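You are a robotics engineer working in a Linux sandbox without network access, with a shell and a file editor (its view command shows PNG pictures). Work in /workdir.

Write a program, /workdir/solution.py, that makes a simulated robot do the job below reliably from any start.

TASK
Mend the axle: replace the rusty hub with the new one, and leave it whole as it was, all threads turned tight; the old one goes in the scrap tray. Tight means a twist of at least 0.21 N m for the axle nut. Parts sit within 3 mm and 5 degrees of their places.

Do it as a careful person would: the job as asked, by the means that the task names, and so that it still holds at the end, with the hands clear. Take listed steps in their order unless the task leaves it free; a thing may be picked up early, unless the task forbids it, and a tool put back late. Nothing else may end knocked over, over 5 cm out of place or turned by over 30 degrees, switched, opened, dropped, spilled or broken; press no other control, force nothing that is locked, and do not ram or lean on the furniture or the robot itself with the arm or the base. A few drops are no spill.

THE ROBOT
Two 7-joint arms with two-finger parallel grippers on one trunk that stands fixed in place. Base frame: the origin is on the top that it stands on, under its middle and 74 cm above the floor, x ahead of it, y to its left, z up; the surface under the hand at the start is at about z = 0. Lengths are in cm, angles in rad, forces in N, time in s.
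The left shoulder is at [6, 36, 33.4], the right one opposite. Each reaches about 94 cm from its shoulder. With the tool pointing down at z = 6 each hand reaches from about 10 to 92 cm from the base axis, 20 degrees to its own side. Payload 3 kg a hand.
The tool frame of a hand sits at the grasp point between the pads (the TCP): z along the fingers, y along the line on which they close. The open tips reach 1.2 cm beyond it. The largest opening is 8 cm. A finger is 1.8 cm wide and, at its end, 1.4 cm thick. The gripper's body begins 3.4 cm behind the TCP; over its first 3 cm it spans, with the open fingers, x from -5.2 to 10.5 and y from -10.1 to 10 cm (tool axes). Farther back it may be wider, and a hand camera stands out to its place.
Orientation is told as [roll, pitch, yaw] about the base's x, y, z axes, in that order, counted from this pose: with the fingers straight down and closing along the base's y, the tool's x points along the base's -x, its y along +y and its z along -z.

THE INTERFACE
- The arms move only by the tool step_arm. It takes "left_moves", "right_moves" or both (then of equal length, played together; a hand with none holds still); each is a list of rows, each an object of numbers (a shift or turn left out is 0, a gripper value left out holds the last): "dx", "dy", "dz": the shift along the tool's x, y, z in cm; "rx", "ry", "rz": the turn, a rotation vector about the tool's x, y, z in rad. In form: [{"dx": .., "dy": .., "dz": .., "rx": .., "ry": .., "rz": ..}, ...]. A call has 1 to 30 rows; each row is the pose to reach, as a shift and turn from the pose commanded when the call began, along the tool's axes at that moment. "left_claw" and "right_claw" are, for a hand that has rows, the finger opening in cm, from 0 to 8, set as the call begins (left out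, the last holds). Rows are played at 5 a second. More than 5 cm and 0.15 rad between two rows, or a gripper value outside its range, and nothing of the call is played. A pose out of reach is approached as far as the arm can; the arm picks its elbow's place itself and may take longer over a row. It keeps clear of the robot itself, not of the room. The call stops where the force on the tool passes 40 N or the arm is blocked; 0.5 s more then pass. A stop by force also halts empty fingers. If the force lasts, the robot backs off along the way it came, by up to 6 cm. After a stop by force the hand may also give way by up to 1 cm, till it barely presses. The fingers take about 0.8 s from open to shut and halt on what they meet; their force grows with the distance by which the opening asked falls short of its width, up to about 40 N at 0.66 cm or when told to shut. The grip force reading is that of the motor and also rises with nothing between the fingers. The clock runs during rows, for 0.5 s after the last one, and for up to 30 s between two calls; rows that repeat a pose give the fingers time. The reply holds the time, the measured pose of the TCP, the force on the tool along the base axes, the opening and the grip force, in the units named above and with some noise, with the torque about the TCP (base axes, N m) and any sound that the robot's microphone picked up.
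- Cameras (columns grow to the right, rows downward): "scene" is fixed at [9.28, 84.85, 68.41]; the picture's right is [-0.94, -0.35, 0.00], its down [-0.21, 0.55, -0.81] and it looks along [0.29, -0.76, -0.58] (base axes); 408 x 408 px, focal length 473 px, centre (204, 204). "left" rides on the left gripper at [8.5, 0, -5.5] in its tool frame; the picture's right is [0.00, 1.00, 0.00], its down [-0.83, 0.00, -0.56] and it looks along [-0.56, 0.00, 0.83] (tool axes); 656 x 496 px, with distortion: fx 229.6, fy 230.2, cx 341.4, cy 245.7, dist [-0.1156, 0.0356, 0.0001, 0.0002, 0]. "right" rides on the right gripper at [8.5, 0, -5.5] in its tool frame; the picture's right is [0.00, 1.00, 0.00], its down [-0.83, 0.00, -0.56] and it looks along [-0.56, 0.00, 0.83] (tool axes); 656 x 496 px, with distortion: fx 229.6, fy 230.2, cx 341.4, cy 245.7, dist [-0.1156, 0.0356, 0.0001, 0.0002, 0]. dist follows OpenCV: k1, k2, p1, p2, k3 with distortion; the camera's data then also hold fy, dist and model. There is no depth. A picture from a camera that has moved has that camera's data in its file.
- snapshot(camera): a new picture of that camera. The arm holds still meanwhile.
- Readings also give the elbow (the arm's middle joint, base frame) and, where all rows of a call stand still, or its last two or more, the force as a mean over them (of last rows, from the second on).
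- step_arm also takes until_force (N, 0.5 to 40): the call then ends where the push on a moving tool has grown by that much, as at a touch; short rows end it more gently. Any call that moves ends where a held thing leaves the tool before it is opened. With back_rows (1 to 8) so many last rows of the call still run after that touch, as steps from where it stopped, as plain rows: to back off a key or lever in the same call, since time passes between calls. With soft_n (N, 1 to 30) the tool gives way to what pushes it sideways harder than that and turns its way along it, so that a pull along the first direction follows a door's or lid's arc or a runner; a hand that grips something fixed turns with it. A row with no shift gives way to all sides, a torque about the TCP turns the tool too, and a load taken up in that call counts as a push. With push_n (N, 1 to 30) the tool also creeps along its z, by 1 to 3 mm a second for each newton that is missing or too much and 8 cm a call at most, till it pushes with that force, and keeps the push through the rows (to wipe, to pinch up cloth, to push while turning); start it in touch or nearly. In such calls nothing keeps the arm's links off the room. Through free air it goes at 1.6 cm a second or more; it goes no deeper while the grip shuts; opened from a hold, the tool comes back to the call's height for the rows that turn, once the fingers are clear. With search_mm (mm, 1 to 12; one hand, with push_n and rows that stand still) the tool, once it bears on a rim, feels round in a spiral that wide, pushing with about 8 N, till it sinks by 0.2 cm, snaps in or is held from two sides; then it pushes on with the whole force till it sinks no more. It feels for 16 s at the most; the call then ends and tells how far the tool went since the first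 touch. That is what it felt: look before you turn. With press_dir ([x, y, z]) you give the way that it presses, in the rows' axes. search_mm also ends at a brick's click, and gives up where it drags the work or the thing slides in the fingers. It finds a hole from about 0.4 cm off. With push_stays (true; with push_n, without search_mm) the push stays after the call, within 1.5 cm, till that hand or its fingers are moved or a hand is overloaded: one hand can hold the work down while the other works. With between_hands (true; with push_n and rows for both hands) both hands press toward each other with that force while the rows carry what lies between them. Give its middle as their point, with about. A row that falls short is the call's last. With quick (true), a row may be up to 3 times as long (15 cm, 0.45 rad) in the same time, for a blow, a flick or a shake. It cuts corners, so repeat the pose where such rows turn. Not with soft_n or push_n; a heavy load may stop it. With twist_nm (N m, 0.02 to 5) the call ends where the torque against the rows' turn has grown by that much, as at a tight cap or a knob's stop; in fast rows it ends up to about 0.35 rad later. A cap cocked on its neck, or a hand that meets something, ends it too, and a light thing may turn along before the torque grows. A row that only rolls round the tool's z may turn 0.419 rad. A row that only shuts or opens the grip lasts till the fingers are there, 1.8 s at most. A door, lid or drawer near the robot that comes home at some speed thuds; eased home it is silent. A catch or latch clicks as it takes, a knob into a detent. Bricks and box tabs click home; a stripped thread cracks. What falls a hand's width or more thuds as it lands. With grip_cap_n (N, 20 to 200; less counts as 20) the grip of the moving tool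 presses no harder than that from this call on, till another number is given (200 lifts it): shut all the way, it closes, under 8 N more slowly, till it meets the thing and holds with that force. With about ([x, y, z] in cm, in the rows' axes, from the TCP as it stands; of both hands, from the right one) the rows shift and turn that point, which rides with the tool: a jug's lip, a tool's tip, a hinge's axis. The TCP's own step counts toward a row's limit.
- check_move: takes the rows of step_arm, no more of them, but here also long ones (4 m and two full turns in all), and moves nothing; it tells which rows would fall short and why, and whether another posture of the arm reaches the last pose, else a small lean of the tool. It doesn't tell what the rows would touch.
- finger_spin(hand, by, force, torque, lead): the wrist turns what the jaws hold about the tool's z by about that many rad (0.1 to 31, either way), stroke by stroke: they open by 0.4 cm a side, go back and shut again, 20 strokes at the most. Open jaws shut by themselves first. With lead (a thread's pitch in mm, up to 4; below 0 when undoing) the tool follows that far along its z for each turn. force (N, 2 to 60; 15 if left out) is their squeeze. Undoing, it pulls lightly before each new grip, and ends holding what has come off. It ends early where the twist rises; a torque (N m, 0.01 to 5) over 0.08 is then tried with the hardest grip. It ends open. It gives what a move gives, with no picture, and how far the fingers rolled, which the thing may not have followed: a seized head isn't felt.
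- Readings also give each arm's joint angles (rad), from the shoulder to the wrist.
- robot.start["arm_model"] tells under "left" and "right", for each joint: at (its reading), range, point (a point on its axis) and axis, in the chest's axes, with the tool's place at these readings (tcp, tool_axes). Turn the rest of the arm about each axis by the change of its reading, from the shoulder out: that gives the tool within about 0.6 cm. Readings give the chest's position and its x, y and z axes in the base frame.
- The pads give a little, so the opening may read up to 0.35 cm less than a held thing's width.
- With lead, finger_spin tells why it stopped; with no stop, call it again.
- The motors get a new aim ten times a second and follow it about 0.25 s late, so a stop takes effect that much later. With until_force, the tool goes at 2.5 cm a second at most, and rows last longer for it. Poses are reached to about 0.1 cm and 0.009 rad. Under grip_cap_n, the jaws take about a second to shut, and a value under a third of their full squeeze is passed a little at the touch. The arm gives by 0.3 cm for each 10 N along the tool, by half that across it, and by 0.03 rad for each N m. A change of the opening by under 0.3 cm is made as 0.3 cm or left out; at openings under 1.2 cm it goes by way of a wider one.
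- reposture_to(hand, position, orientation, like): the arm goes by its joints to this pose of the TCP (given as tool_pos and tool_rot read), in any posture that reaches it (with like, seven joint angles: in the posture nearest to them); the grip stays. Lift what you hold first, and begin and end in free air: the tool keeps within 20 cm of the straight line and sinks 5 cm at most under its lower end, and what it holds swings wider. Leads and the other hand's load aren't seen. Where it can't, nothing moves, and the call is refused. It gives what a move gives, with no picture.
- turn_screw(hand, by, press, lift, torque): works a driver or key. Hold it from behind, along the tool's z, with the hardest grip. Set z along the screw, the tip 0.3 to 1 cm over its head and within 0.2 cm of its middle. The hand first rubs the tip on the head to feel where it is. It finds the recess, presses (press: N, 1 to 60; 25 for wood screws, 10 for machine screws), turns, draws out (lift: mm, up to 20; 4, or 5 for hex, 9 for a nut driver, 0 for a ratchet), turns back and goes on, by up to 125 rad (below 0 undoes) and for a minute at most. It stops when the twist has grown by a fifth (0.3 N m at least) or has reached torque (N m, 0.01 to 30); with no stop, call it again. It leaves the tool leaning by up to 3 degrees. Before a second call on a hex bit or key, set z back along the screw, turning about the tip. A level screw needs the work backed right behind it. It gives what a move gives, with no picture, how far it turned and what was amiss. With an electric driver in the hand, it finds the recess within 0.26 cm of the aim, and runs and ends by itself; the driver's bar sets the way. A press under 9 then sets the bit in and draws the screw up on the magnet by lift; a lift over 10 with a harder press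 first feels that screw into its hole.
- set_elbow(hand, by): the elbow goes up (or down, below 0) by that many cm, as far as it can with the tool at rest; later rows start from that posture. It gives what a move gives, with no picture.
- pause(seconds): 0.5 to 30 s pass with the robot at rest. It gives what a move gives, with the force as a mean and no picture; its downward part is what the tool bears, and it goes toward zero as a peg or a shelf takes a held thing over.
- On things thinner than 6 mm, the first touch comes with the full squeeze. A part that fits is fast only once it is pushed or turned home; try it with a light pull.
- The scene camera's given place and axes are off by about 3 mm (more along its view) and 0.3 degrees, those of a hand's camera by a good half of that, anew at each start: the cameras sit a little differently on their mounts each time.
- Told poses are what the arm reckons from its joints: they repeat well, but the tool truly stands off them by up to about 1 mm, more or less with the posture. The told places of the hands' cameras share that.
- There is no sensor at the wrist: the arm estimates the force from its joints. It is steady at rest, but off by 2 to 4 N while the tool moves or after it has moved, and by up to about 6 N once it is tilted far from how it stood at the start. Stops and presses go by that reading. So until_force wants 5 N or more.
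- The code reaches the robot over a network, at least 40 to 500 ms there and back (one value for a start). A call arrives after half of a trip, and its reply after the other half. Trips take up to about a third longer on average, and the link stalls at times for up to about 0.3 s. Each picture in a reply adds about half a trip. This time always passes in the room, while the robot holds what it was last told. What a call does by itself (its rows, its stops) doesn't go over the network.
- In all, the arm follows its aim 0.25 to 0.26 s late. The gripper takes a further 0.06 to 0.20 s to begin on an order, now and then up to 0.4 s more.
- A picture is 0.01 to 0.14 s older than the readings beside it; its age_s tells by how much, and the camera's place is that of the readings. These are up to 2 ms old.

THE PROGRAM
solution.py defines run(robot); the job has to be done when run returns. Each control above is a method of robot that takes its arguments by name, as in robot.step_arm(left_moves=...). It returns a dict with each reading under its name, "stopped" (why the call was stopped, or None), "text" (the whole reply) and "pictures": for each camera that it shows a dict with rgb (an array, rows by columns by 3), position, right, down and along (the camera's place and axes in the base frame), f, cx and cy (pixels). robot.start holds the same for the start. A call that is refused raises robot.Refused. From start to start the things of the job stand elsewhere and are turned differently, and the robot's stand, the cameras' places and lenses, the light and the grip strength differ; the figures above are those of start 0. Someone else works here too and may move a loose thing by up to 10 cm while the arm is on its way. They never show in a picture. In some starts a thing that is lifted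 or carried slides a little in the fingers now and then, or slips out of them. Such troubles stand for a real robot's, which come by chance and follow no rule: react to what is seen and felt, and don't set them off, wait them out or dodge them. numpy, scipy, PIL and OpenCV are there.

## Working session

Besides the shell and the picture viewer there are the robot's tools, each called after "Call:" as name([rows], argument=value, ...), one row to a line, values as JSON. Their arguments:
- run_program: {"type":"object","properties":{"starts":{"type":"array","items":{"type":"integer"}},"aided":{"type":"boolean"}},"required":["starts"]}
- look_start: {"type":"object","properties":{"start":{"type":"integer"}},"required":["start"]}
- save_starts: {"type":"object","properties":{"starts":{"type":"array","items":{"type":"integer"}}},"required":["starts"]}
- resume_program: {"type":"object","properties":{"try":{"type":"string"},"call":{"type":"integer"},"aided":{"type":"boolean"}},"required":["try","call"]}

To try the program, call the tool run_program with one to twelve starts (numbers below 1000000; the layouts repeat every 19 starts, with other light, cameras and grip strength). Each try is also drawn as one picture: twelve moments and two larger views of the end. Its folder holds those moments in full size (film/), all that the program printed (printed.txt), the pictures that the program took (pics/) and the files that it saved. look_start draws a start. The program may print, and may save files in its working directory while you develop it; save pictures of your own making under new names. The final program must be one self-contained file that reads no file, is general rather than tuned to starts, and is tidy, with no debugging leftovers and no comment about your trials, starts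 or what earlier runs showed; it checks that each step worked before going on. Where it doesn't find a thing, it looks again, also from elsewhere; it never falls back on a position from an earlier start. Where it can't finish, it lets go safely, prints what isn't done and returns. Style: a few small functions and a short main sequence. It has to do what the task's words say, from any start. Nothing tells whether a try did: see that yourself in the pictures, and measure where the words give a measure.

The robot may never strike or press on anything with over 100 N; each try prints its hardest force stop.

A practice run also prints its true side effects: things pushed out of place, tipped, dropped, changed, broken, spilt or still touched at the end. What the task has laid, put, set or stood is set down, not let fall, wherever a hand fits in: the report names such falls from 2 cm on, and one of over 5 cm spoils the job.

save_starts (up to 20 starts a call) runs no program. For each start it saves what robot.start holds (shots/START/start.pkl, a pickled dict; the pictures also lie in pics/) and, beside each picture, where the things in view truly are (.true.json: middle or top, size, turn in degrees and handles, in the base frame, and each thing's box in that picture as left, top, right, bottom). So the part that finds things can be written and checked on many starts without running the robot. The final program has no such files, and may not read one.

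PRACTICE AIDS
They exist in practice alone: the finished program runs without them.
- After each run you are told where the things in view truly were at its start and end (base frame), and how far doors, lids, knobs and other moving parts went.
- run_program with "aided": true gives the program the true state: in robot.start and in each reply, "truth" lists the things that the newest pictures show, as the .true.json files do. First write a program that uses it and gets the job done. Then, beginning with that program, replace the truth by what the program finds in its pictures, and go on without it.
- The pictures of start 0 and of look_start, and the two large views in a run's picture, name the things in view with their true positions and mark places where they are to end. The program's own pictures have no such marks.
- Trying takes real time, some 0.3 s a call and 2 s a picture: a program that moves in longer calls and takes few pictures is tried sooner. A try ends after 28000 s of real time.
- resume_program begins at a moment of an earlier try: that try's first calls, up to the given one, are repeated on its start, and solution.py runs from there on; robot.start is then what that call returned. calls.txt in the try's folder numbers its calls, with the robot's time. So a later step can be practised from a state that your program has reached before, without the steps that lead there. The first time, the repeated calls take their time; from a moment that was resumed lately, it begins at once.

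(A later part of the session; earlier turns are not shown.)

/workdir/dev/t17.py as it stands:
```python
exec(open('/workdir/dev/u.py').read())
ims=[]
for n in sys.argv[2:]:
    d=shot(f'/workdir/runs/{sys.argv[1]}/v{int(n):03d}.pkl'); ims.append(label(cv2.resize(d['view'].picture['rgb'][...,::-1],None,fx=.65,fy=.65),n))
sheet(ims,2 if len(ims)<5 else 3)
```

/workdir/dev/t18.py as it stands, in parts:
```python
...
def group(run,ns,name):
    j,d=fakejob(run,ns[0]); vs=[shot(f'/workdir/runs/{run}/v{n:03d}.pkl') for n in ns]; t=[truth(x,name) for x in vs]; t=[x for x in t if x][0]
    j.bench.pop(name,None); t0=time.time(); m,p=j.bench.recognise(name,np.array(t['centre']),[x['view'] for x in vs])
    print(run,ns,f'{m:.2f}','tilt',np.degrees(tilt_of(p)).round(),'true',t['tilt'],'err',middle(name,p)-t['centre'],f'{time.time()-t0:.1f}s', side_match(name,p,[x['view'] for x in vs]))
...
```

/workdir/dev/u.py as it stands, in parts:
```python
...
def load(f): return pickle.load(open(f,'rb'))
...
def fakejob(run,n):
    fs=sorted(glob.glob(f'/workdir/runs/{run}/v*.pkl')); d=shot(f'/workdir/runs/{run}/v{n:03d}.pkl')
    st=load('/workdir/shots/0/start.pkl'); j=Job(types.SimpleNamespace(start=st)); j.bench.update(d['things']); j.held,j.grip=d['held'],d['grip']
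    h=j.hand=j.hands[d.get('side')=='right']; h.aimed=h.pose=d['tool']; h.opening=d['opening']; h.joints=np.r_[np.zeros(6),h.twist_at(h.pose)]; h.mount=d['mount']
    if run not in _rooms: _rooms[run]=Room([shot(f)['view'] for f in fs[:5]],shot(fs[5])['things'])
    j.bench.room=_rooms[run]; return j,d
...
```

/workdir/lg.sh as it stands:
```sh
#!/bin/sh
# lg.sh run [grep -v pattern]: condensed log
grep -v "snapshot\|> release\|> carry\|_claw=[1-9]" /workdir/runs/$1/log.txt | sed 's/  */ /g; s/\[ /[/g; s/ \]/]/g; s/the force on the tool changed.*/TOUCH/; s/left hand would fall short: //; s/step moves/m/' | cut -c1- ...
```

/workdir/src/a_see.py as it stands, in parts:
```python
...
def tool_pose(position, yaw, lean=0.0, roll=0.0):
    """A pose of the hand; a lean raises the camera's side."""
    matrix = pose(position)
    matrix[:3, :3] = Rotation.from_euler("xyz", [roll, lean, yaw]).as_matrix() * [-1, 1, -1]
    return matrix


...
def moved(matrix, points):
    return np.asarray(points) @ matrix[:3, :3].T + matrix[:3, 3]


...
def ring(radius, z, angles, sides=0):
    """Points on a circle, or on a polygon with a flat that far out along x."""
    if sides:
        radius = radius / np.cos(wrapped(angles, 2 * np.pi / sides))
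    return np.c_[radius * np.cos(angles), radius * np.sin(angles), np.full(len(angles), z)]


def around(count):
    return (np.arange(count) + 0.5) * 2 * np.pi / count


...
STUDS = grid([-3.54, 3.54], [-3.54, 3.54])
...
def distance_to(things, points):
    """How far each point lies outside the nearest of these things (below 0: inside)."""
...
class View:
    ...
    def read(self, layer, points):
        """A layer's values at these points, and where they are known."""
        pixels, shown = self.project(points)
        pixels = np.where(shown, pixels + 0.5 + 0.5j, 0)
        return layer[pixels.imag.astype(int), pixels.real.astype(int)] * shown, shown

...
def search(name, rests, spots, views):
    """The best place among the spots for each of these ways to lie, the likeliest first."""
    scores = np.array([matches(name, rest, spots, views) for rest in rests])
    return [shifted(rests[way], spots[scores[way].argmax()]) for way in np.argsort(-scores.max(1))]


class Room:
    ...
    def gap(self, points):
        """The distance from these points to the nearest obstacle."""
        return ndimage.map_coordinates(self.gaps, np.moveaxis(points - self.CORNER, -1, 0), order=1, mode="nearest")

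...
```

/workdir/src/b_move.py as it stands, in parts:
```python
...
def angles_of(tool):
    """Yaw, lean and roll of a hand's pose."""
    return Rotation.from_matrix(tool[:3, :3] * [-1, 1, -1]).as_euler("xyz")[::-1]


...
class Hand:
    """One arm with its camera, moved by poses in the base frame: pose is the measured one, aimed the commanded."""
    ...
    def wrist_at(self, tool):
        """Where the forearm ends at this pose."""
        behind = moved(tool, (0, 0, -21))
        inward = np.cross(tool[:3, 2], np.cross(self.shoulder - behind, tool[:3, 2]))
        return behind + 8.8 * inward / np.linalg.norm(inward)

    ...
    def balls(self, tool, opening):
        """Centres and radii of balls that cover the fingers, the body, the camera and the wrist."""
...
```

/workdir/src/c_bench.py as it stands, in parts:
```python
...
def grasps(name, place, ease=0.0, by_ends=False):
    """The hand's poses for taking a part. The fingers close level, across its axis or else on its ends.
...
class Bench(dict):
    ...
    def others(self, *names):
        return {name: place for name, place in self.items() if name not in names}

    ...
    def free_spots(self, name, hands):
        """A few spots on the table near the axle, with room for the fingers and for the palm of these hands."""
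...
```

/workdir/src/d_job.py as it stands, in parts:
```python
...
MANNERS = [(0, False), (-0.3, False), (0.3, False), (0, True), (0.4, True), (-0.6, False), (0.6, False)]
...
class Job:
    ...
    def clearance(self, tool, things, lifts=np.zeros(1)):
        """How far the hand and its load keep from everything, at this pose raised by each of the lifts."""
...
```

View /workdir/runs/033_start94/film.png

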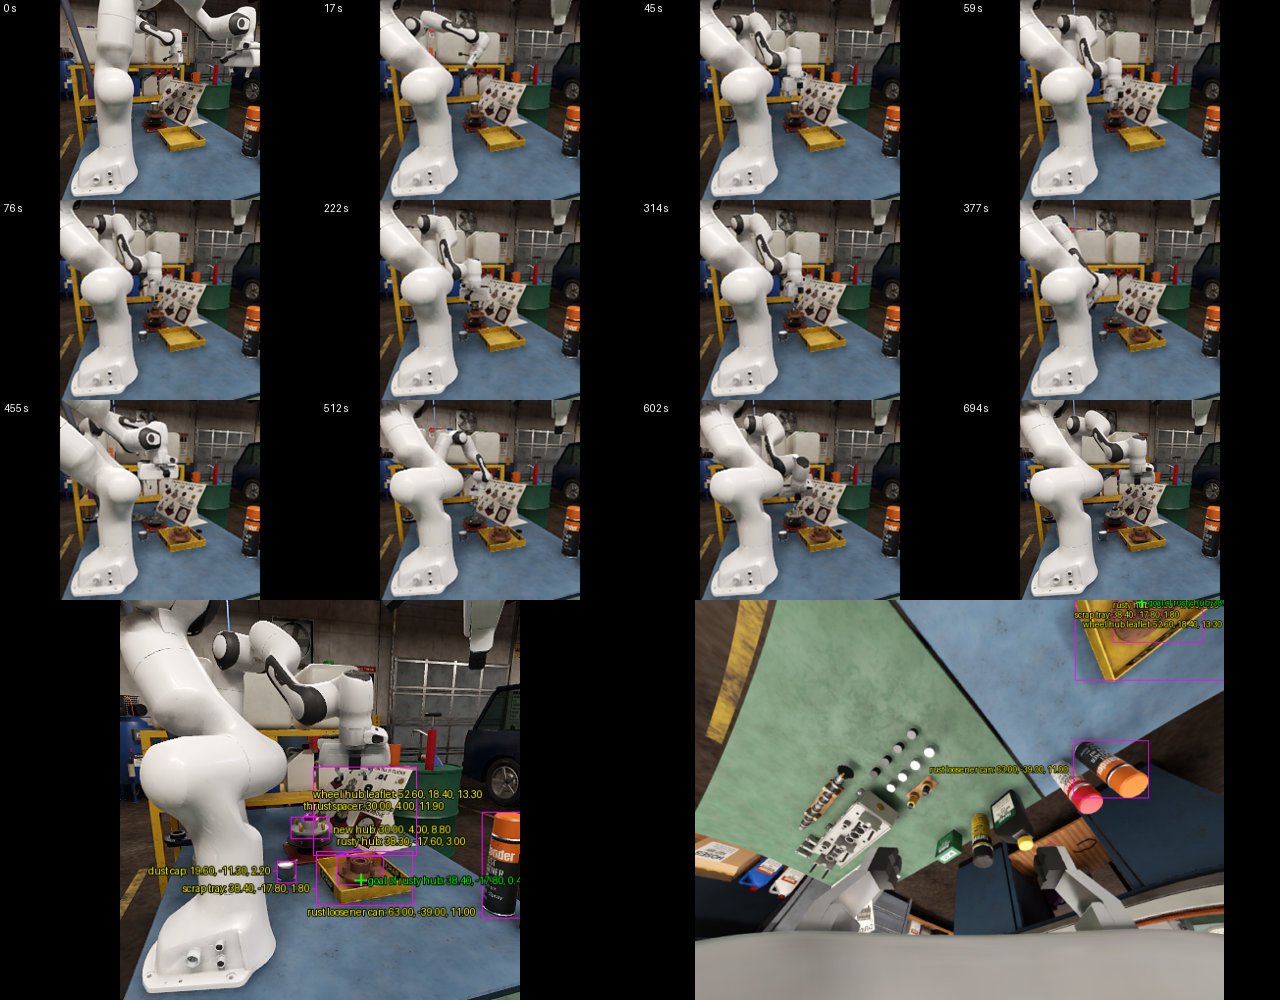

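```bash
cd /workdir && ./lg.sh 033_start94 215 | awk '/> set_down nut/{c++} c>=1' | head -12;  ./lg.sh 033_start94 215 | awk '/> put_on nut/{c++} c>=1' | head -40
```

```text
 60 285.8 > set_down nut 
 62 290.4 m=18 [41.45 -3.57 2.94] [0. 0. 0.2] F [0. -1. 0.] op 2.94 q [0.5 0.6 0.3 2.2 -0.5 0.4 1.4] 
 63 290.4 grip nut True e=0.88 change [-0.02 -0.05 0.04 -0. 0.01 -0.01] at [41.47 -3.61 2.1] yaw 42 tilt 1 ERR [0.07 -0.01 0.] true tilt 2 yaw -19.0
 64 291.8 m=2 [41.48 -3.52 2.66] [-0. -0.01 0.19] F [-1. 0. -2.] op 2.94 
 65 294.2 m=14 force=8 [41.55 -3.53 1.6] [-0. -0.01 0.19] F [-0. -0. -1.] op 2.94 q [0.5 0.6 0.3 2.2 -0.5 0.4 1.4] TOUCH
 67 296.6 m=3 [41.47 -3.51 4.62] [-0. -0.01 0.19] F [-1. -1. -1.] op 4.51 
 67 296.6 > check nut 
 68 296.6 measure nut True m=0.92 at [41.57 -3.57 0.68] yaw 42 tilt 0 ERR [0.07 0.03 -0.02] true tilt 0 yaw -19.0
 68 296.6 < take_off nut True at [41.57 -3.57 0.68] yaw 42 tilt 0 ERR [0.07 0.03 -0.02] true tilt 0 yaw -19.0 cpu 11
 68 296.6 > take_off spacer 
 68 296.6 > take spacer at [30.02 3.94 11.9] yaw 0 tilt 0 ERR [0.02 -0.06 0.] true tilt 0 yaw -90.0
 71 302.0 m=15 [30.03 4.08 18.41] [-0. -0. -0.79] F [-1. -2. -1.] op 6.33 q [0.3 -0.2 0.7 2.7 0.2 0.6 -0.] 
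250 631.2 > put_on nut 
250 631.2 > take nut at [41.57 -3.57 0.68] yaw 42 tilt 0 ERR [0.07 0.03 -0.02] true tilt 0 yaw -19.0
253 636.7 m=16 [41.52 -3.65 5.34] [-0.01 0.3 -1.89] F [-1. 0. -1.] op 5.84 q [0.8 0.5 0.1 2.1 -0.5 0.7 -0.6] the force on the tool passed its limit at 46 N (the readings
253 636.7 SETBACK the arm was stopped (stopped in row 16 (left hand): the force on the tool passed its limit at 46 N (the readings are from after the stop); the commanded pose is now the measured one)
253 636.7 > recover nut 
255 638.9 m=2 [41.48 -3.61 5.82] [-0.01 0.3 -1.89] F [-1. -0. 0.] op 7.42 
255 638.9 > check nut 
256 638.9 measure nut True m=0.91 at [41.54 -3.66 0.65] yaw 41 tilt 0 ERR [0.04 -0.06 -0.05] true tilt 0 yaw -19.0
256 638.9 > put_on nut 
256 638.9 > take nut at [41.54 -3.66 0.65] yaw 41 tilt 0 ERR [0.04 -0.06 -0.05] true tilt 0 yaw -19.0
259 642.0 m=4 [41.52 -3.8 5.04] [-0.03 0.3 -1.91] F [-2. 0. 14.] op 5.84 
260 642.0 measure nut True m=0.91 at [41.52 -3.66 0.62] yaw 40 tilt 0 ERR [0.02 -0.06 -0.08] true tilt 0 yaw -19.0
261 643.4 m=2 [41.47 -3.9 5.] [-0.04 0.29 -1.92] F [-0. -2. 23.] op 5.84 
262 644.6 m=2 [41.48 -3.92 5.02] [-0.04 0.29 -1.92] F [-0. 1. -0.] op 5.84 the force on the tool passed its limit at 42 N (the readings
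262 644.6 SETBACK the arm was stopped (stopped in row 2 (left hand): the force on the tool passed its limit at 42 N (the readings are from after the stop); the commanded pose is now the measured one)
262 644.6 > recover nut 
264 646.7 m=2 [41.47 -3.9 5.64] [-0.03 0.29 -1.92] F [-1. 0. -0.] op 7.42 
264 646.7 > check nut 
265 646.7 measure nut True m=0.91 at [41.53 -3.68 0.61] yaw 42 tilt 0 ERR [0.03 -0.08 -0.09] true tilt 0 yaw -19.0
265 646.7 > put_on nut 
265 646.7 > take nut at [41.53 -3.68 0.61] yaw 42 tilt 0 ERR [0.03 -0.08 -0.09] true tilt 0 yaw -19.0
268 649.9 m=4 [41.52 -3.68 5.43] [0. 0.29 -1.89] F [-0. 1. 2.] op 5.84 the force on the tool passed its limit at 86 N (the readings
268 649.9 SETBACK the arm was stopped (stopped in row 4 (left hand): the force on the tool passed its limit at 86 N (the readings are from after the stop); the commanded pose is now the measured one)
268 649.9 > recover nut 
270 652.1 m=2 [41.51 -3.67 5.95] [0. 0.29 -1.89] F [-2. -1. -1.] op 7.42 
270 652.1 > check nut 
271 652.1 measure nut True m=0.91 at [41.53 -3.68 0.58] yaw 40 tilt 0 ERR [0.03 -0.08 -0.12] true tilt 0 yaw -19.0
271 652.1 > put_on nut 
271 652.1 > take nut at [41.53 -3.68 0.58] yaw 40 tilt 0 ERR [0.03 -0.08 -0.12] true tilt 0 yaw -19.0
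274 655.2 m=4 [41.61 -3.7 5.37] [-0.01 0.3 -1.92] F [-2. -1. 1.] op 5.84 the force on the tool passed its limit at 114 N (the reading
274 655.2 SETBACK the arm was stopped (stopped in row 4 (left hand): the force on the tool passed its limit at 114 N (the readings are from after the stop); the commanded pose is now the measured one)
274 655.2 > recover nut 
276 657.4 m=2 [41.58 -3.7 5.82] [0.01 0.3 -1.91] F [-2. -1. -1.] op 7.42 
276 657.4 > check nut 
277 657.4 measure nut True m=0.92 at [41.53 -3.71 0.56] yaw 41 tilt 0 ERR [0.03 -0.11 -0.14] true tilt 0 yaw -19.0
277 657.4 > put_on nut 
277 657.4 > take nut at [41.53 -3.71 0.56] yaw 41 tilt 0 ERR [0.03 -0.11 -0.14] true tilt 0 yaw -19.0
280 660.5 m=4 [41.49 -3.77 5.36] [-0.01 0.3 -1.91] F [0. -1. 2.] op 5.84 the force on the tool passed its limit at 49 N (the readings
280 660.5 SETBACK the arm was stopped (stopped in row 4 (left hand): the force on the tool passed its limit at 49 N (the readings are from after the stop); the commanded pose is now the measured one)
280 660.5 > recover nut 
```

```bash
cd /workdir && cat > dev/t19.py <<'E'
exec(open('/workdir/dev/u.py').read())
j,d=fakejob('033_start94',256); b=j.bench
for k,v in b.items(): print(k,v[:3,3])
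for lean in (0,.3):
  for z in (1.4,3,5.3):
    tool=tool_pose((41.52,-3.65,z),-1.89,lean); p,r=j.hand.balls(tool,8)
    print(lean,z,j.clearance(tool,b.others('nut')),{n:(distance_to({n:b[n]},p)-r).min().round(1) for n in b},'room',(b.room.gap(p)-1-r).min().round(1))
for m in MANNERS:
    print(m,[(round(angles_of(t)[0],2),round(float(j.clearance(t,b.others('nut'))[0]),1)) for t in grasps('nut',b['nut'],*m)])
E
python3 dev/t19.py; python3 dev/t17.py 033_start94 250 256 260 63
```

```text
rusty hub [ 38.38 -17.67   0.44]
tray [ 38.4  -17.84   0.15]
axle [29.94  4.02  0.08]
spacer [30.03  3.94 11.3 ]
nut [41.57 -3.57  0.03]
cap [ 19.63 -11.35   0.01]
new hub [29.94  3.96  6.32]
0 1.4 [-1.7] {'rusty hub': np.float64(4.3), 'tray': np.float64(1.1), 'axle': np.float64(-0.7), 'spacer': np.float64(2.7), 'nut': np.float64(2.3), 'cap': np.float64(11.6), 'new hub': np.float64(-1.7)} room -1.5
0 3 [-1.8] {'rusty hub': np.float64(5.4), 'tray': np.float64(1.6), 'axle': np.float64(0.1), 'spacer': np.float64(2.5), 'nut': np.float64(2.6), 'cap': np.float64(12.1), 'new hub': np.float64(-1.8)} room -1.0
0 5.3 [-1.05] {'rusty hub': np.float64(6.7), 'tray': np.float64(2.3), 'axle': np.float64(1.1), 'spacer': np.float64(2.4), 'nut': np.float64(4.0), 'cap': np.float64(13.0), 'new hub': np.float64(-1.0)} room -0.4
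0.3 1.4 [-0.66] {'rusty hub': np.float64(2.4), 'tray': np.float64(-0.1), 'axle': np.float64(-0.7), 'spacer': np.float64(4.2), 'nut': np.float64(2.3), 'cap': np.float64(10.4), 'new hub': np.float64(-0.6)} room 0.2
0.3 3 [-0.75] {'rusty hub': np.float64(3.5), 'tray': np.float64(1.3), 'axle': np.float64(0.3), 'spacer': np.float64(3.9), 'nut': np.float64(2.6), 'cap': np.float64(10.8), 'new hub': np.float64(-0.7)} room 0.9
0.3 5.3 [0.28] {'rusty hub': np.float64(4.9), 'tray': np.float64(2.3), 'axle': np.float64(1.1), 'spacer': np.float64(3.5), 'nut': np.float64(4.0), 'cap': np.float64(11.6), 'new hub': np.float64(0.3)} room 1.8
(0, False) [(np.float64(2.3), -2.3), (np.float64(-2.94), -2.8), (np.float64(-1.89), -1.7), (np.float64(-0.85), -2.3), (np.float64(0.2), -1.3), (np.float64(1.25), -1.7)]
(-0.3, False) [(np.float64(2.3), -2.3), (np.float64(-2.94), -3.4), (np.float64(-1.89), -2.5), (np.float64(-0.85), -2.7), (np.float64(0.2), -1.5), (np.float64(1.25), -2.3)]
(0.3, False) [(np.float64(2.3), -1.7), (np.float64(-2.94), -1.3), (np.float64(-1.89), -0.7), (np.float64(-0.85), -2.8), (np.float64(0.2), -1.3), (np.float64(1.25), -2.9)]
(0, True) [(np.float64(2.3), -2.3), (np.float64(-2.94), -2.8), (np.float64(-1.89), -1.7), (np.float64(-0.85), -2.3), (np.float64(0.2), -1.3), (np.float64(1.25), -1.7)]
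(0.4, True) [(np.float64(2.3), -1.5), (np.float64(-2.94), -2.1), (np.float64(-1.89), -0.4), (np.float64(-0.85), -2.9), (np.float64(0.2), -2.1), (np.float64(1.25), -3.1)]
(-0.6, False) [(np.float64(2.3), -2.5), (np.float64(-2.94), -3.4), (np.float64(-1.89), -2.8), (np.float64(-0.85), -2.0), (np.float64(0.2), -2.1), (np.float64(1.25), -2.6)]
(0.6, False) [(np.float64(2.3), -2.1), (np.float64(-2.94), -3.5), (np.float64(-1.89), -1.3), (np.float64(-0.85), -3.2), (np.float64(0.2), -6.4), (np.float64(1.25), -3.3)]
```

View /workdir/v/m.png

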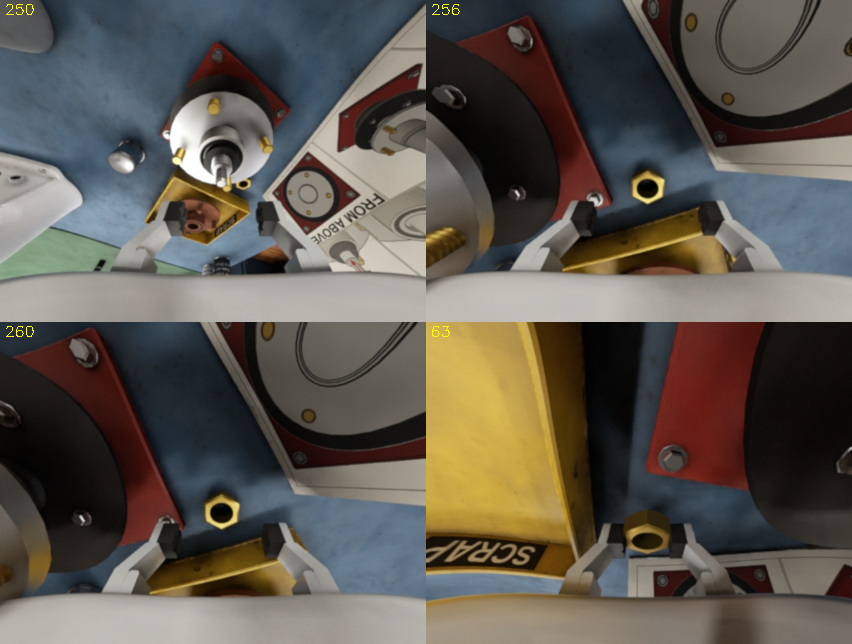

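```bash
cd /workdir && cat > dev/t20.py <<'E'
exec(open('/workdir/dev/u.py').read())
j,d=fakejob('033_start94',256); b=j.bench
for pos,rot in (((41.52,-3.8,5.04),(-0.03,.3,-1.91)),((41.47,-3.9,5.0),(-.04,.29,-1.92))):
    tool=tool_pose(pos,rot[2],rot[1],rot[0]); inv=np.linalg.inv(tool)
    print('studs',moved(inv,moved(b['new hub'],np.c_[STUDS,np.full(4,4.4)])))
    f=moved(inv,moved(b['new hub'],ring(6.1,2.6,around(36)))); print('flange',f[(abs(f[:,1])<10.5)])
j,d=fakejob('033_start94',63); b=j.bench; h=j.hand
for s in b.free_spots('nut',[h]): print(s)
E
python3 dev/t20.py; ./lg.sh 033_start94 | sed -n '/> take nut/,/> set_down nut/p' | tail -3;  ./lg.sh 033_start91 200 | awk '/> set_down spacer/{c++} c>=1' | head -7; ./lg.sh 033_start91 200 | awk '/> put_on spacer/{c++} c>=1' | head -24; cat shots/0/pics/000_scene.json 2>/dev/null | head -5
```

```text
studs [[  6.98 -18.16  -3.25]
 [  9.34 -11.51  -2.72]
 [  0.64 -15.75  -5.28]
 [  3.    -9.1   -4.75]]
flange [[ -0.29 -10.09  -3.85]
 [  0.37  -9.28  -3.67]
 [  1.15  -8.59  -3.45]
 [  2.03  -8.06  -3.2 ]
 [  2.99  -7.69  -2.91]
 [  3.99  -7.5   -2.61]
 [  5.01  -7.5   -2.29]
 [  6.    -7.69  -1.98]
 [  6.96  -8.05  -1.67]
 [  7.83  -8.58  -1.38]
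 [  8.61  -9.26  -1.12]
 [  9.25 -10.07  -0.9 ]]
studs [[  6.89 -18.24  -3.19]
 [  9.32 -11.6   -2.73]
 [  0.55 -15.78  -5.18]
 [  2.98  -9.15  -4.72]]
flange [[ -0.31 -10.1   -3.79]
 [  0.36  -9.29  -3.62]
 [  1.15  -8.61  -3.41]
 [  2.04  -8.09  -3.16]
 [  3.    -7.73  -2.89]
 [  4.01  -7.55  -2.6 ]
 [  5.03  -7.56  -2.29]
 [  6.03  -7.75  -1.99]
 [  6.98  -8.11  -1.69]
 [  7.85  -8.65  -1.41]
 [  8.62  -9.34  -1.15]
 [  9.26 -10.16  -0.92]]
[41.5 -3.5  0. ]
[37.  15.5  0. ]
[ 53.5 -11.    0. ]
[43.5 49.5  0. ]
313 690.4 SETBACK the arm was stopped (stopped in row 4 (left hand): the force on the tool passed its limit at 66 N (the readings are from after the stop); the commanded 
314 693.5 m=12 [41.48 -3.6 25.96] [0.01 0.3 -1.91] F [-0. -1. -1.] op 5.84 
314 693.5 END cpu 45.331551262
 77 321.6 > set_down spacer 
 79 326.6 m=19 [33.61 -8.95 2.87] [0. 0.01 -2.55] F [-2. -2. -2.] op 3.42 q [0.5 0.6 0.5 2.2 -0.6 0.4 -1.1] 
 80 326.6 grip spacer True e=0.71 change [0.03 0.1 0.03 0. -0.01 0.] at [33.65 -9.03 1.89] yaw -101 tilt 1 ERR [-0.05 -0.13 -0.01] true tilt 0 yaw 169.0
 81 328.2 m=2 [33.51 -8.89 2.68] [0. 0.01 -2.55] F [-3. -2. -3.] op 3.42 
 82 330.8 m=14 force=8 [33.53 -8.96 1.44] [-0. 0.02 -2.55] F [-1. 1. 1.] op 3.42 q [0.5 0.6 0.4 2.2 -0.7 0.4 -1.1] TOUCH
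 84 333.5 m=3 [33.47 -8.93 4.48] [0. 0.02 -2.55] F [-1. -1. -2.] op 5.01 
 84 333.5 > check spacer 
126 404.5 > put_on spacer 
126 404.5 > take spacer at [33.6 -8.96 0.46] yaw -101 tilt 0 ERR [0. -0.06 -0.04] true tilt 0 yaw 169.0
129 410.4 m=15 [33.65 -8.95 4.07] [0. 0.01 -2.55] F [-2. 0. 0.] op 6.38 q [0.5 0.6 0.5 2.2 -0.6 0.5 -1.1] 
130 410.4 measure spacer True m=0.75 at [33.61 -8.98 0.47] yaw -101 tilt 0 ERR [0.01 -0.08 -0.03] true tilt 0 yaw 169.0
131 413.1 m=7 force=8 [33.65 -8.99 1.78] [0. 0.01 -2.55] F [-1. 0. 1.] op 6.38 TOUCH
131 413.1 SETBACK the fingers met something
131 413.1 > recover spacer 
133 415.6 m=3 [33.7 -9.06 4.31] [0. 0.01 -2.55] F [-0. -0. -1.] op 7.98 
133 415.6 > check spacer 
134 415.6 measure spacer True m=0.76 at [33.6 -8.98 0.46] yaw -101 tilt 0 ERR [-0. -0.08 -0.04] true tilt 0 yaw 169.0
134 415.6 > put_on spacer 
134 415.6 > take spacer at [33.6 -8.98 0.46] yaw -101 tilt 0 ERR [-0. -0.08 -0.04] true tilt 0 yaw 169.0
137 419.0 m=4 [33.56 -8.93 4.09] [0. -0. -2.55] F [-1. 1. -2.] op 6.38 
138 419.0 measure spacer True m=0.75 at [33.6 -8.96 0.48] yaw -101 tilt 0 ERR [-0. -0.06 -0.02] true tilt 0 yaw 169.0
139 421.6 m=7 force=8 [33.51 -8.92 1.47] [-0. -0. -2.55] F [-3. 3. 3.] op 6.38 
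140 421.6 measure spacer True m=0.79 at [33.59 -8.97 0.49] yaw -101 tilt 0 ERR [-0.01 -0.07 -0.01] true tilt 0 yaw 169.0
141 423.3 m=2 [33.51 -8.92 1.47] [-0.01 -0. -2.55] F [-3. 3. 3.] op 6.38 
142 424.8 m=1 _claw=0 [33.57 -9.01 1.45] [-0.01 0. -2.55] F [-5. 1. 3.] op 3.42 
143 426.0 m=2 [33.63 -8.92 2.92] [-0.01 0. -2.55] F [-0. 0. -3.] op 3.42 
143 426.0 > slide_on spacer 
145 430.7 m=18 [35.02 3.96 17.95] [-0.01 -0.01 -0.97] F [1. -0. -2.] op 3.42 q [0.3 -0.1 0.6 2.6 0.1 0.6 -0.2] 
146 430.7 grip spacer True e=0.66 change [-0.05 -0.11 0.02 -0.01 -0.01 0.] at [35. 3.94 16.94] yaw -11 tilt 1 ERR [0. -0.06 0.04] true tilt 1 yaw -101.0
146 430.7 axle [35.04 3.96 0.03] [-0.02 0.01 -0.01] 
147 432.4 m=2 [35.1 3.99 17.19] [-0.01 0. -0.98] F [-0. 1. -2.] op 3.42 
{"position": [9.28, 84.85, 68.41], "right": [-0.936, -0.3519, 0.0], "down": [-0.2056, 0.5469, -0.8116], "along": [0.2856, -0.7597, -0.5842], "f": 473.0, "cx": 204.0, "cy": 204.0, "age_s": 0.122}
```

View /workdir/runs/033_start91/film.png

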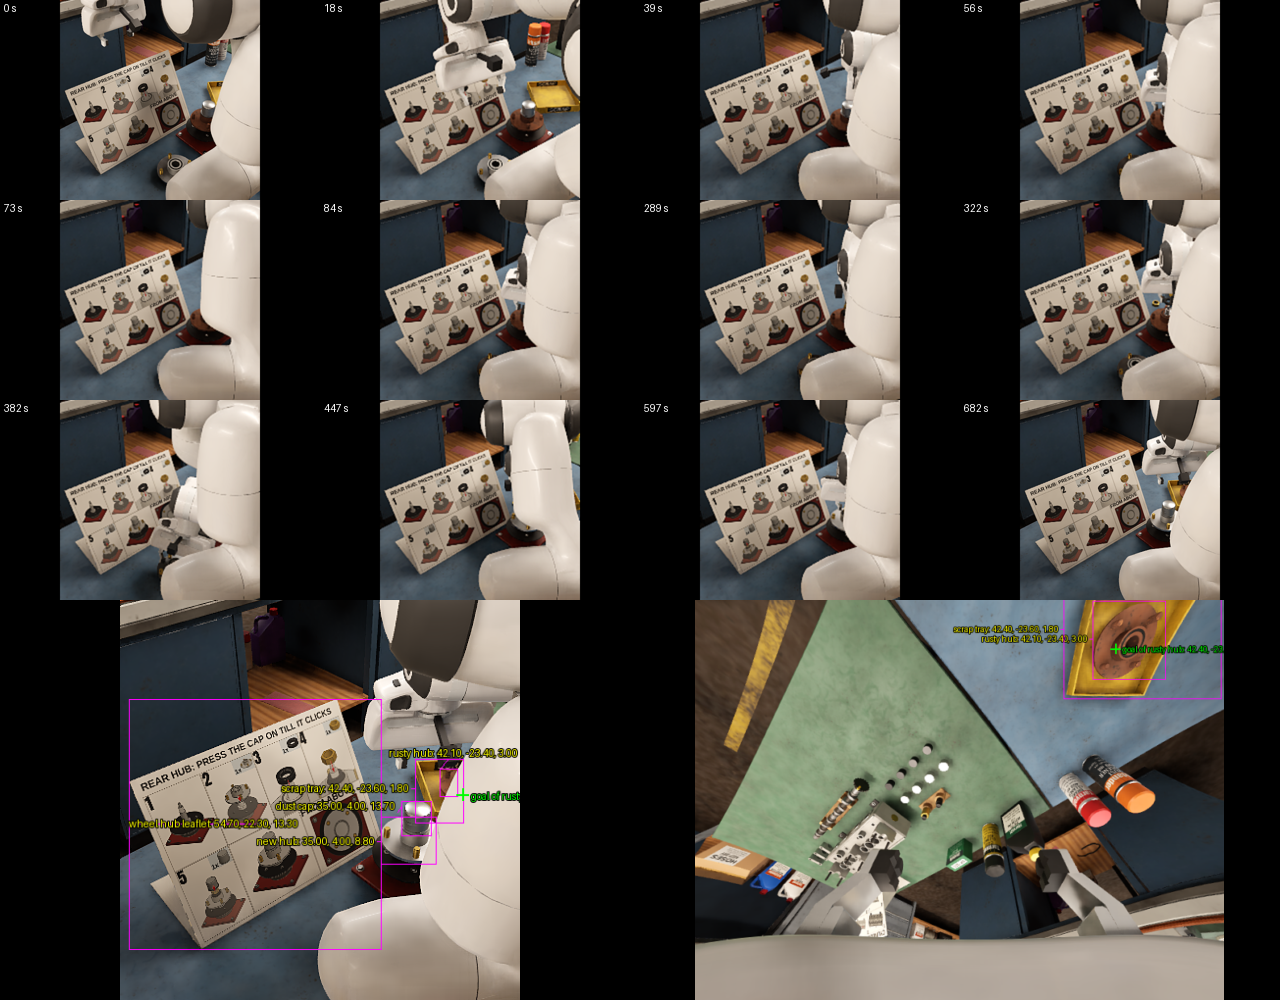

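```bash
cd /workdir && ./lg.sh 033_start82 200 | awk '/> put_on new hub/{c++} c>=1' | tail -22; echo; ./lg.sh 033_start84 200 | grep -B8 -A14 SETBACK; echo; ./lg.sh 033_start81 200 | grep -B7 -A1 SETBACK
```

```text
143 399.0 set_ by=20 [34.68 24.67 8.42] [0.01 0.65 -1.55] F [0. -0. 2.] op 7.97 q [-1.3 -0.2 2. 2.8 -0.4 0.7 -0.5] 
144 399.0 measure new hub True m=0.75 at [34.72 24.71 2.67] yaw 2 tilt 0 ERR [0.12 0.01 0.07] true tilt 0 yaw -89.0
145 402.0 m=10 force=8 [34.7 24.67 4.82] [0.01 0.65 -1.55] F [-2. 0. 2.] op 7.97 
146 402.0 measure new hub True m=0.79 at [34.69 24.73 2.65] yaw 1 tilt 0 ERR [0.09 0.03 0.05] true tilt 0 yaw -89.0
147 403.4 m=2 [34.68 24.72 4.82] [-0. 0.65 -1.57] F [-2. 1. 2.] op 7.97 
148 405.1 m=1 _claw=0 [34.67 24.73 4.83] [-0. 0.65 -1.57] F [-5. 1. 2.] op 5.19 
149 406.1 m=2 [34.64 24.84 6.37] [-0. 0.65 -1.57] F [-1. 1. -12.] op 5.19 
149 406.1 > slide_on new hub 
151 408.8 m=10 [34.76 24.73 41.92] [-0.01 0.65 -1.57] F [-1. 0. -11.] op 5.19 
152 408.8 > recover new hub 
153 409.9 m=2 [34.76 24.68 43.49] [-0.01 0.65 -1.57] F [-0. 2. -11.] op 5.19 
153 409.9 > set_down new hub 
155 411.0 m=2 [34.79 24.66 43.55] [-0.01 0.65 -1.57] F [-2. 2. -11.] op 5.19 
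157 416.5 m=24 force=8 [34.71 24.74 36.35] [-0.01 0.65 -1.57] F [-0. 1. -8.] op 5.19 q [-1.6 0.7 2.4 2.5 -0.7 1.9 -0.4] 
158 421.9 m=24 force=8 [34.76 24.67 29.17] [-0.01 0.65 -1.57] F [0. 1. -10.] op 5.19 q [-1.5 0.7 2.3 2.6 -0.8 1.7 -0.4] 
159 427.2 m=24 force=8 [34.8 24.74 21.98] [-0.01 0.65 -1.57] F [-0. 0. -10.] op 5.19 q [-1.5 0.5 2.1 2.7 -0.8 1.5 -0.3] 
160 432.6 m=24 force=8 [34.86 24.74 14.82] [0. 0.65 -1.56] F [-1. -1. -10.] op 5.19 q [-1.3 0.3 1.9 2.7 -0.8 1.2 -0.3] 
161 438.0 m=24 force=8 [34.76 24.7 7.65] [0. 0.65 -1.56] F [-0. -0. -10.] op 5.19 q [-1.3 -0.3 2. 2.8 -0.4 0.7 -0.6] 
162 440.8 m=23 force=8 [34.82 24.69 4.91] [-0.01 0.65 -1.56] F [0. 1. -10.] op 5.19 q [-1.5 -0.4 2.2 2.7 -0.2 0.6 -0.7] TOUCH
164 443.3 m=4 [34.82 24.75 8.86] [-0.01 0.65 -1.56] F [-1. 0. -1.] op 6.79 
165 445.9 m=10 [34.78 24.72 26.06] [-0.01 0.65 -1.57] F [-2. 1. 0.] op 6.79 
165 445.9 END cpu 27.399622694

127 397.2 m=5 [35.05 13.99 18.54] [0. 0.65 0.02] F [1. -0. -0.] op 6.79 
127 397.2 > check new hub 
128 397.2 measure new hub True m=0.67 at [35.03 14.04 8.89] yaw 93 tilt 0 ERR [0.03 0.04 0.09] true tilt 0 yaw 92.0
128 397.2 < put_on new hub True at [35.03 14.04 8.89] yaw 93 tilt 0 ERR [0.03 0.04 0.09] true tilt 0 yaw 92.0 cpu 15
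128 397.2 > put_on spacer 
128 397.2 > take spacer at [29.46 0.64 0.46] yaw -34 tilt 0 ERR [0.06 0.04 -0.04] true tilt 0 yaw -123.0
131 403.8 m=16 [29.52 0.61 4.09] [-0. -0.01 -0.98] F [0. -0. 1.] op 6.4 q [0.6 0.3 0.3 2.6 -0.4 0.2 0.3] 
132 403.8 measure spacer False m=0.00 at [29.46 0.64 0.46] yaw -34 tilt 0 ERR [-7.44 -0.76 -0.04] true tilt 0 yaw -122.0
132 403.8 SETBACK it is no longer there
132 403.8 > recover spacer 
134 406.7 m=2 [29.53 0.66 4.65] [-0. -0.01 -0.98] F [0. -0. 1.] op 8.0 
134 406.7 > check spacer 
135 406.7 measure spacer False m=0.00 at [29.46 0.64 0.46] yaw -34 tilt 0 ERR [-7.44 -0.76 -0.04] true tilt 0 yaw -122.0
135 406.7 > find spacer 
138 411.2 m=10 [30.83 -1.53 26.] [0. 0.6 -0.98] F [0. 1. -1.] op 8.0 
141 417.0 m=14 [32.72 0.1 9.2] [0. -0. 0.36] F [0. -1. 1.] op 8.0 q [0.6 0.2 0.3 2.6 -0.2 0.4 1.4] 
144 421.2 m=13 [36.53 1.45 9.21] [0. 0. -1.04] F [-1. 0. 1.] op 8.0 q [0.3 0.3 0.5 2.5 -0.3 0.4 0.] 
147 427.1 m=22 [40.36 0.28 9.26] [-0. -0. 2.83] F [0. 1. -0.] op 8.0 q [-0.1 0.5 0.8 2.4 -0.7 0.6 -2.2] 
148 428.6 set_ by=20 [40.33 0.28 9.24] [-0. -0. 2.83] F [0. 1. 0.] op 8.0 q [0.2 0.3 0.5 2.4 -0.4 0.5 -2.4] 
149 428.6 refines [36.5 1.5 0.] 0.72/0 0.24/90 0.21/90 0.21/90 0.21/90 0.66/0 0.68/0 0.68/0 => 0.72 [36.97 1.42 0.43] 3
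149 428.6 < find spacer None at [36.97 1.42 0.43] yaw 0 tilt 0 ERR [0.07 0.02 -0.07] true tilt 0 yaw -122.0 cpu 19
149 428.6 > put_on spacer 
149 428.6 > take spacer at [36.97 1.42 0.43] yaw 0 tilt 0 ERR [0.07 0.02 -0.07] true tilt 0 yaw -122.0

126 396.0 m=20 [27.53 6.3 21.3] [0.01 0.65 -0.77] F [3. -0. -10.] op 5.19 q [0.6 0. 0.4 2.3 0.1 1.4 0.1] 
127 396.0 grip new hub True e=0.84 change [0.02 0.01 -0.02 0. -0.01 0.] at [27.5 6.34 19.15] yaw 46 tilt 1 ERR [-0. -0.06 0.05] true tilt 0 yaw -44.0
127 396.0 axle [27.54 6.33 0.07] [0.01 0.01 0.] 
128 398.0 m=2 [27.58 6.29 20.6] [-0. 0.65 -0.78] F [1. -1. -11.] op 5.19 
129 403.8 m=24 force=8 [27.56 6.31 13.48] [0. 0.65 -0.77] F [4. 2. -11.] op 5.18 q [0.6 0.2 0.3 2.4 0. 1.2 0.1] 
130 406.3 m=11 force=8 [27.6 6.29 11.56] [0. 0.66 -0.76] F [1. 0. -12.] op 5.18 TOUCH
131 412.5 m=2 ush_n=9 ch_mm=4 [27.61 6.32 11.56] [0. 0.65 -0.78] F [0. -1. -11.] op 5.18 it sank and bears again, or is held from two sides; the comm
131 412.5 SETBACK it does not go onto the axle
131 412.5 > recover new hub 
--
209 712.8 axle [27.53 6.33 0.06] [0.02 -0. -0.01] 
210 714.9 m=2 [27.51 6.33 18.38] [0.01 -0.01 -0.98] F [-1. 1. -0.] op 4.7 
211 719.1 m=17 force=8 [27.6 6.31 14.17] [0.01 -0.01 -0.98] F [0. 1. 0.] op 4.7 q [0.7 -0.1 0.2 2.8 0.1 0.4 -0.1] TOUCH
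211 719.1 > press_home cap 
212 721.5 m=8 ush_n=20 [27.62 6.29 14.13] [0.01 -0.01 -0.98] F [-4. 7. 19.] op 4.7 
213 724.1 m=8 ush_n=30 [27.59 6.33 14.03] [0.01 -0.01 -0.98] F [-7. 11. 31.] op 4.7 heard: snap 
215 727.9 m=4 [27.56 6.37 17.99] [0.01 -0.01 -0.98] F [1. 0. -2.] op 6.3 
215 727.9 SETBACK the arm did not get there
215 727.9 > recover cap 
--
231 748.1 axle [27.52 6.36 0.09] [0. 0.03 -0.01] 
232 750.1 m=2 [27.55 6.41 18.54] [0. 0. -0.98] F [1. 1. -0.] op 4.7 
233 754.2 m=17 force=8 [27.58 6.32 14.33] [0. 0. -0.98] F [1. -0. 3.] op 4.7 q [0.7 -0.2 0.3 2.8 0.1 0.5 -0.1] TOUCH
233 754.2 > press_home cap 
234 756.7 m=8 ush_n=20 [27.59 6.3 14.3] [0. -0. -0.98] F [-3. 5. 20.] op 4.7 
235 759.1 m=8 ush_n=30 [27.57 6.36 14.22] [0. -0. -0.98] F [-5. 8. 28.] op 4.7 heard: snap 
237 762.8 m=4 [27.53 6.35 18.19] [0. -0.01 -0.98] F [-0. -0. -1.] op 6.3 
237 762.8 SETBACK the arm did not get there
237 762.8 > recover cap 
```

```bash
cd /workdir && sed -n '/^21[0-9]/,/^226/p' runs/033_start81/log.txt | sed 's/  */ /g' | cut -c1-190 | sed -n '5,30p'; grep -n "^21[3-6]\|^ *21[3-6]" runs/033_start81/calls.txt | cut -c1-400; ./lg.sh 033_start81 200 | sed -n '/131 412.5 > rec/,+12p';  ./lg.sh 033_start82 200 | awk '/> put_on new hub/{c++} c>=1' | head -22
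```

```text
213 724.1 step moves=8 ush_n=30 [27.59 6.33 14.03] [ 0.01 -0.01 -0.98] F [-7. 11. 31.] op 4.7 heard: snap 
214 726.2 step moves=1 _claw=6.3 [27.59 6.33 14.03] [ 0.01 -0.01 -0.98] F [ 0. 1. -1.] op 6.3 
215 727.9 step moves=4 [27.56 6.37 17.99] [ 0.01 -0.01 -0.98] F [ 1. 0. -2.] op 6.3 
215 727.9 SETBACK the arm did not get there
215 727.9 > recover cap 
216 729.2 step moves=1 _claw=7.9 [27.57 6.36 17.98] [ 0.01 -0.01 -0.98] F [ 1. 0. -2.] op 7.9 
217 730.5 step moves=2 [27.56 6.29 19.04] [ 0.01 -0.01 -0.98] F [-0. -1. -1.] op 7.9 
217 730.5 > check cap 
218 730.5 snapshot
218 730.5 measure cap True m=0.65 at [27.54 6.34 13.62] yaw -56 tilt 0 ERR [-0.06 -0.06 -0.08] true tilt 0 yaw -146.0
218 730.5 > put_on cap 
218 730.5 > take cap at [27.54 6.34 13.62] yaw -56 tilt 0 ERR [-0.06 -0.06 -0.08] true tilt 0 yaw -146.0
220 732.9 step moves=1 _claw=7.46 [27.56 6.29 19.02] [ 0.01 -0.01 -0.98] F [-0. -1. -1.] op 7.5 
221 734.2 step moves=2 [27.57 6.27 18.89] [ 0. 0. -0.98] F [-0. -1. -0.] op 7.5 
222 734.2 snapshot
222 734.2 axle [27.52 6.35 0.06] [-0.01 0.02 0.01] 
222 734.2 measure cap True m=0.63 at [27.54 6.36 13.62] yaw -56 tilt 0 ERR [-0.06 -0.04 -0.08] true tilt 0 yaw -146.0
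223 736.3 step moves=2 [27.56 6.38 18.97] [ 0. 0. -0.98] F [-1. -1. 0.] op 7.5 
224 739.5 step moves=12 force=8 [27.53 6.35 14.18] [ 0. 0. -0.98] F [ 1. -1. 0.] op 7.5 
225 739.5 snapshot
225 739.5 axle [27.51 6.34 0.1 ] [-0.01 -0.01 0.03] 
225 739.5 measure cap True m=0.65 at [27.53 6.35 13.65] yaw -56 tilt 0 ERR [-0.07 -0.05 -0.05] true tilt 0 yaw -146.0
226 742.3 step moves=1 _claw=0 [27.56 6.37 14.19] [ 0. 0. -0.98] F [ 1. -1. 0.] op 4.7 
213:213 724.1 s step_arm
214:214 726.2 s step_arm
215:215 727.9 s step_arm
216:216 729.2 s step_arm
131 412.5 > recover new hub 
132 414.6 m=6 [27.58 6.33 21.31] [0. 0.65 -0.78] F [0. -1. -12.] op 5.18 
132 414.6 > set_down new hub 
134 420.3 m=21 [45.08 21.1 6.31] [-0.01 0.66 0.19] F [0. -1. -12.] op 5.18 q [0.2 0.4 0.1 2.2 0.3 1.1 0.2] 
135 420.3 grip new hub True e=0.80 change [-0.35 -0.03 0.44 0.01 -0. -0.01] at [45.02 21.05 3.61] yaw 103 tilt 1 ERR [0.02 -0.05 0.11] true tilt 0 yaw 13.0
136 422.3 m=2 [45.1 21.03 6.47] [0.01 0.66 0.18] F [1. -1. -13.] op 5.18 
137 424.8 m=14 force=8 [45.08 21.02 5.39] [0.01 0.66 0.18] F [1. -0. -13.] op 5.18 q [0.2 0.5 0.1 2.2 0.3 1.1 0.2] TOUCH
139 427.6 m=3 [45.06 21.03 8.41] [0.01 0.66 0.18] F [1. -1. -3.] op 6.78 
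139 427.6 > check new hub 
140 427.6 measure new hub True m=0.76 at [45.04 21.04 2.68] yaw 102 tilt 0 ERR [-0.06 -0.06 0.08] true tilt 0 yaw 12.0
140 427.6 > check new hub 
141 427.6 measure new hub True m=0.76 at [45.03 21.04 2.68] yaw 101 tilt 0 ERR [-0.07 -0.06 0.08] true tilt 0 yaw 12.0
141 427.6 > put_on new hub 
109 341.6 > put_on new hub 
109 341.6 > take new hub at [35.43 29.03 2.74] yaw 1 tilt 0 ERR [-0.07 -0.17 0.14] true tilt 0 yaw -89.0
112 348.5 m=24 [35.56 29. 8.55] [0. 0.65 -1.55] F [-1. 2. 3.] op 7.97 q [0.3 0.1 0.2 2.8 -0.8 0.8 -0.3] 
113 348.5 measure new hub True m=0.77 at [35.6 29.14 2.69] yaw 1 tilt 0 ERR [0.1 -0.06 0.09] true tilt 0 yaw -89.0
114 349.9 m=2 [35.73 29.17 8.57] [0. 0.65 -1.55] F [-1. 2. 1.] op 7.97 
115 350.9 m=2 [35.66 29.13 8.55] [0. 0.65 -1.55] F [-0. 2. 1.] op 7.97 
116 353.5 m=10 force=8 [35.71 29.1 4.8] [0. 0.65 -1.55] F [-1. 0. 2.] op 7.97 
117 353.5 measure new hub True m=0.81 at [35.62 29.15 2.66] yaw 0 tilt 0 ERR [0.12 -0.05 0.06] true tilt 0 yaw -89.0
118 354.9 m=2 [35.69 29.12 4.81] [0. 0.64 -1.57] F [-0. -0. 2.] op 7.97 
119 356.6 m=1 _claw=0 [35.64 29.1 4.8] [0. 0.64 -1.57] F [-1. -1. 3.] op 5.19 
120 357.6 m=2 [35.56 29.07 6.29] [0. 0.65 -1.57] F [-2. 1. -12.] op 5.19 
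120 357.6 > slide_on new hub 
122 360.5 m=24 [33.89 22.59 13.42] [-0.01 0.65 -1.57] F [-0. 1. 2.] op 0.0 q [0.4 -0.1 0.3 2.7 -0.6 1. -0.4] heard: thud the held thing left the tool; the commanded pose is now the 
122 360.5 SETBACK it slipped out of the fingers
122 360.5 > recover new hub 
124 363.1 m=4 [33.84 22.54 17.39] [-0.01 0.65 -1.57] F [-2. 2. -1.] op 1.59 
124 363.1 > find new hub 
127 366.7 m=8 [35.46 20.75 26.01] [0. 0.6 -0.85] F [-1. -0. -1.] op 7.97 
130 375.1 m=16 [31.79 21.64 15.65] [0. -0.01 0.81] F [-1. -0. 1.] op 7.97 q [0.1 -0.5 0.5 3. 0.4 0.6 1.1] 
133 378.5 m=13 [31.11 26.73 15.61] [0. 0. -0.58] F [-1. -1. -0.] op 7.97 q [-0.5 -1. 1.2 3. 1.2 1. -1.] 
134 379.4 set_ by=20 [31.11 26.72 15.61] [0. 0. -0.58] F [-0. -1. -0.] op 7.97 q [-0.5 -1. 1.2 3. 1.2 1. -1.] 
137 383.6 m=17 [34.54 24.48 15.69] [0. -0. -2.48] F [-2. 2. 2.] op 7.97 q [-0.5 -0.6 1.1 2.9 0.9 0.7 -2.7] 
```

```bash
cd /workdir && cat > dev/t21.py <<'E'
exec(open('/workdir/dev/u.py').read())
import re
st=load('/workdir/shots/0/start.pkl'); H={s:Hand(types.SimpleNamespace(start=st),s) for s in ('left','right')}
rows=[]
for f in sorted(glob.glob('/workdir/runs/03[1-9]_*/log.txt')+glob.glob('/workdir/runs/028_*/log.txt')):
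    for l in open(f):
        m=re.search(r'(stepR?|set_R?) .*?\[([^]]*)\] \[([^]]*)\] F .* q \[([^]]*)\]',l)
        if not m: continue
        p,r,q=(np.array(m.group(i).split(),float) for i in (2,3,4)); h=H['right' if m.group(1).endswith('R') else 'left']
        t=tool_pose(p,r[2],r[1],r[0]); rows.append((np.linalg.norm(h.wrist_at(t)-h.shoulder),*q))
rows=np.array(rows)
for lo in range(12,44,2):
    s=rows[(rows[:,0]>=lo)&(rows[:,0]<lo+2)]
    if len(s): print(lo,len(s),'q4',s[:,4].mean().round(2),'|q3| mean/max',abs(s[:,3]).mean().round(2),abs(s[:,3]).max(),'|q5|',abs(s[:,5]).mean().round(2),'q2',s[:,2].mean().round(2))
print([ (j['range']) for j in st['arm_model']['left']['joints']] if 'joints' in st['arm_model']['left'] else st['arm_model']['left'].keys())
E
python3 dev/t21.py; ./lg.sh 033_start82 200 | sed -n '/^137/,/^144/p'
```

```text
16 2 q4 3.0 |q3| mean/max 1.3 1.3 |q5| 1.2 q2 -1.2
18 11 q4 3.0 |q3| mean/max 1.08 1.4 |q5| 1.05 q2 -0.71
20 2 q4 2.9 |q3| mean/max 0.3 0.5 |q5| 1.1 q2 -0.2
22 8 q4 2.96 |q3| mean/max 0.59 1.5 |q5| 0.35 q2 -0.39
24 11 q4 2.9 |q3| mean/max 0.51 1.8 |q5| 0.3 q2 -0.27
26 39 q4 2.81 |q3| mean/max 0.41 1.2 |q5| 0.19 q2 -0.27
28 52 q4 2.8 |q3| mean/max 0.41 2.0 |q5| 0.24 q2 -0.3
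30 45 q4 2.71 |q3| mean/max 0.45 2.2 |q5| 0.21 q2 -0.11
32 15 q4 2.68 |q3| mean/max 0.47 2.3 |q5| 0.22 q2 -0.01
34 41 q4 2.6 |q3| mean/max 0.35 0.7 |q5| 0.14 q2 -0.05
36 11 q4 2.55 |q3| mean/max 0.5 2.4 |q5| 0.27 q2 0.21
38 27 q4 2.44 |q3| mean/max 0.37 1.0 |q5| 0.4 q2 0.26
40 29 q4 2.4 |q3| mean/max 0.33 1.0 |q5| 0.31 q2 0.25
42 39 q4 2.33 |q3| mean/max 0.36 1.0 |q5| 0.29 q2 0.26
dict_keys(['at', 'range', 'point', 'axis', 'slides', 'tcp', 'tool_axes'])
137 383.6 m=17 [34.54 24.48 15.69] [0. -0. -2.48] F [-2. 2. 2.] op 7.97 q [-0.5 -0.6 1.1 2.9 0.9 0.7 -2.7] 
138 385.5 set_ by=20 [34.53 24.49 15.68] [0. -0. -2.48] F [-2. 0. -1.] op 7.97 q [0.2 -0.4 0.2 3. 0.2 0.5 -2.2] 
139 385.5 refines [34.5 24.5 0.] 0.78/0 0.78/0 0.78/0 0.78/0 0.78/0 0.49/13 0.60/8 0.56/0 => 1.06 [34.7 24.71 2.65] 3
139 385.5 < find new hub None at [34.7 24.71 2.65] yaw 1 tilt 0 ERR [0.1 0.01 0.05] true tilt 0 yaw -89.0 cpu 27
139 385.5 > put_on new hub 
139 385.5 > take new hub at [34.7 24.71 2.65] yaw 1 tilt 0 ERR [0.1 0.01 0.05] true tilt 0 yaw -89.0
142 397.6 m=12 [34.68 24.66 8.42] [0.01 0.65 -1.55] F [1. 0. 2.] op 7.97 
143 399.0 set_ by=20 [34.68 24.67 8.42] [0.01 0.65 -1.55] F [0. -0. 2.] op 7.97 q [-1.3 -0.2 2. 2.8 -0.4 0.7 -0.5] 
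144 399.0 measure new hub True m=0.75 at [34.72 24.71 2.67] yaw 2 tilt 0 ERR [0.12 0.01 0.07] true tilt 0 yaw -89.0
```

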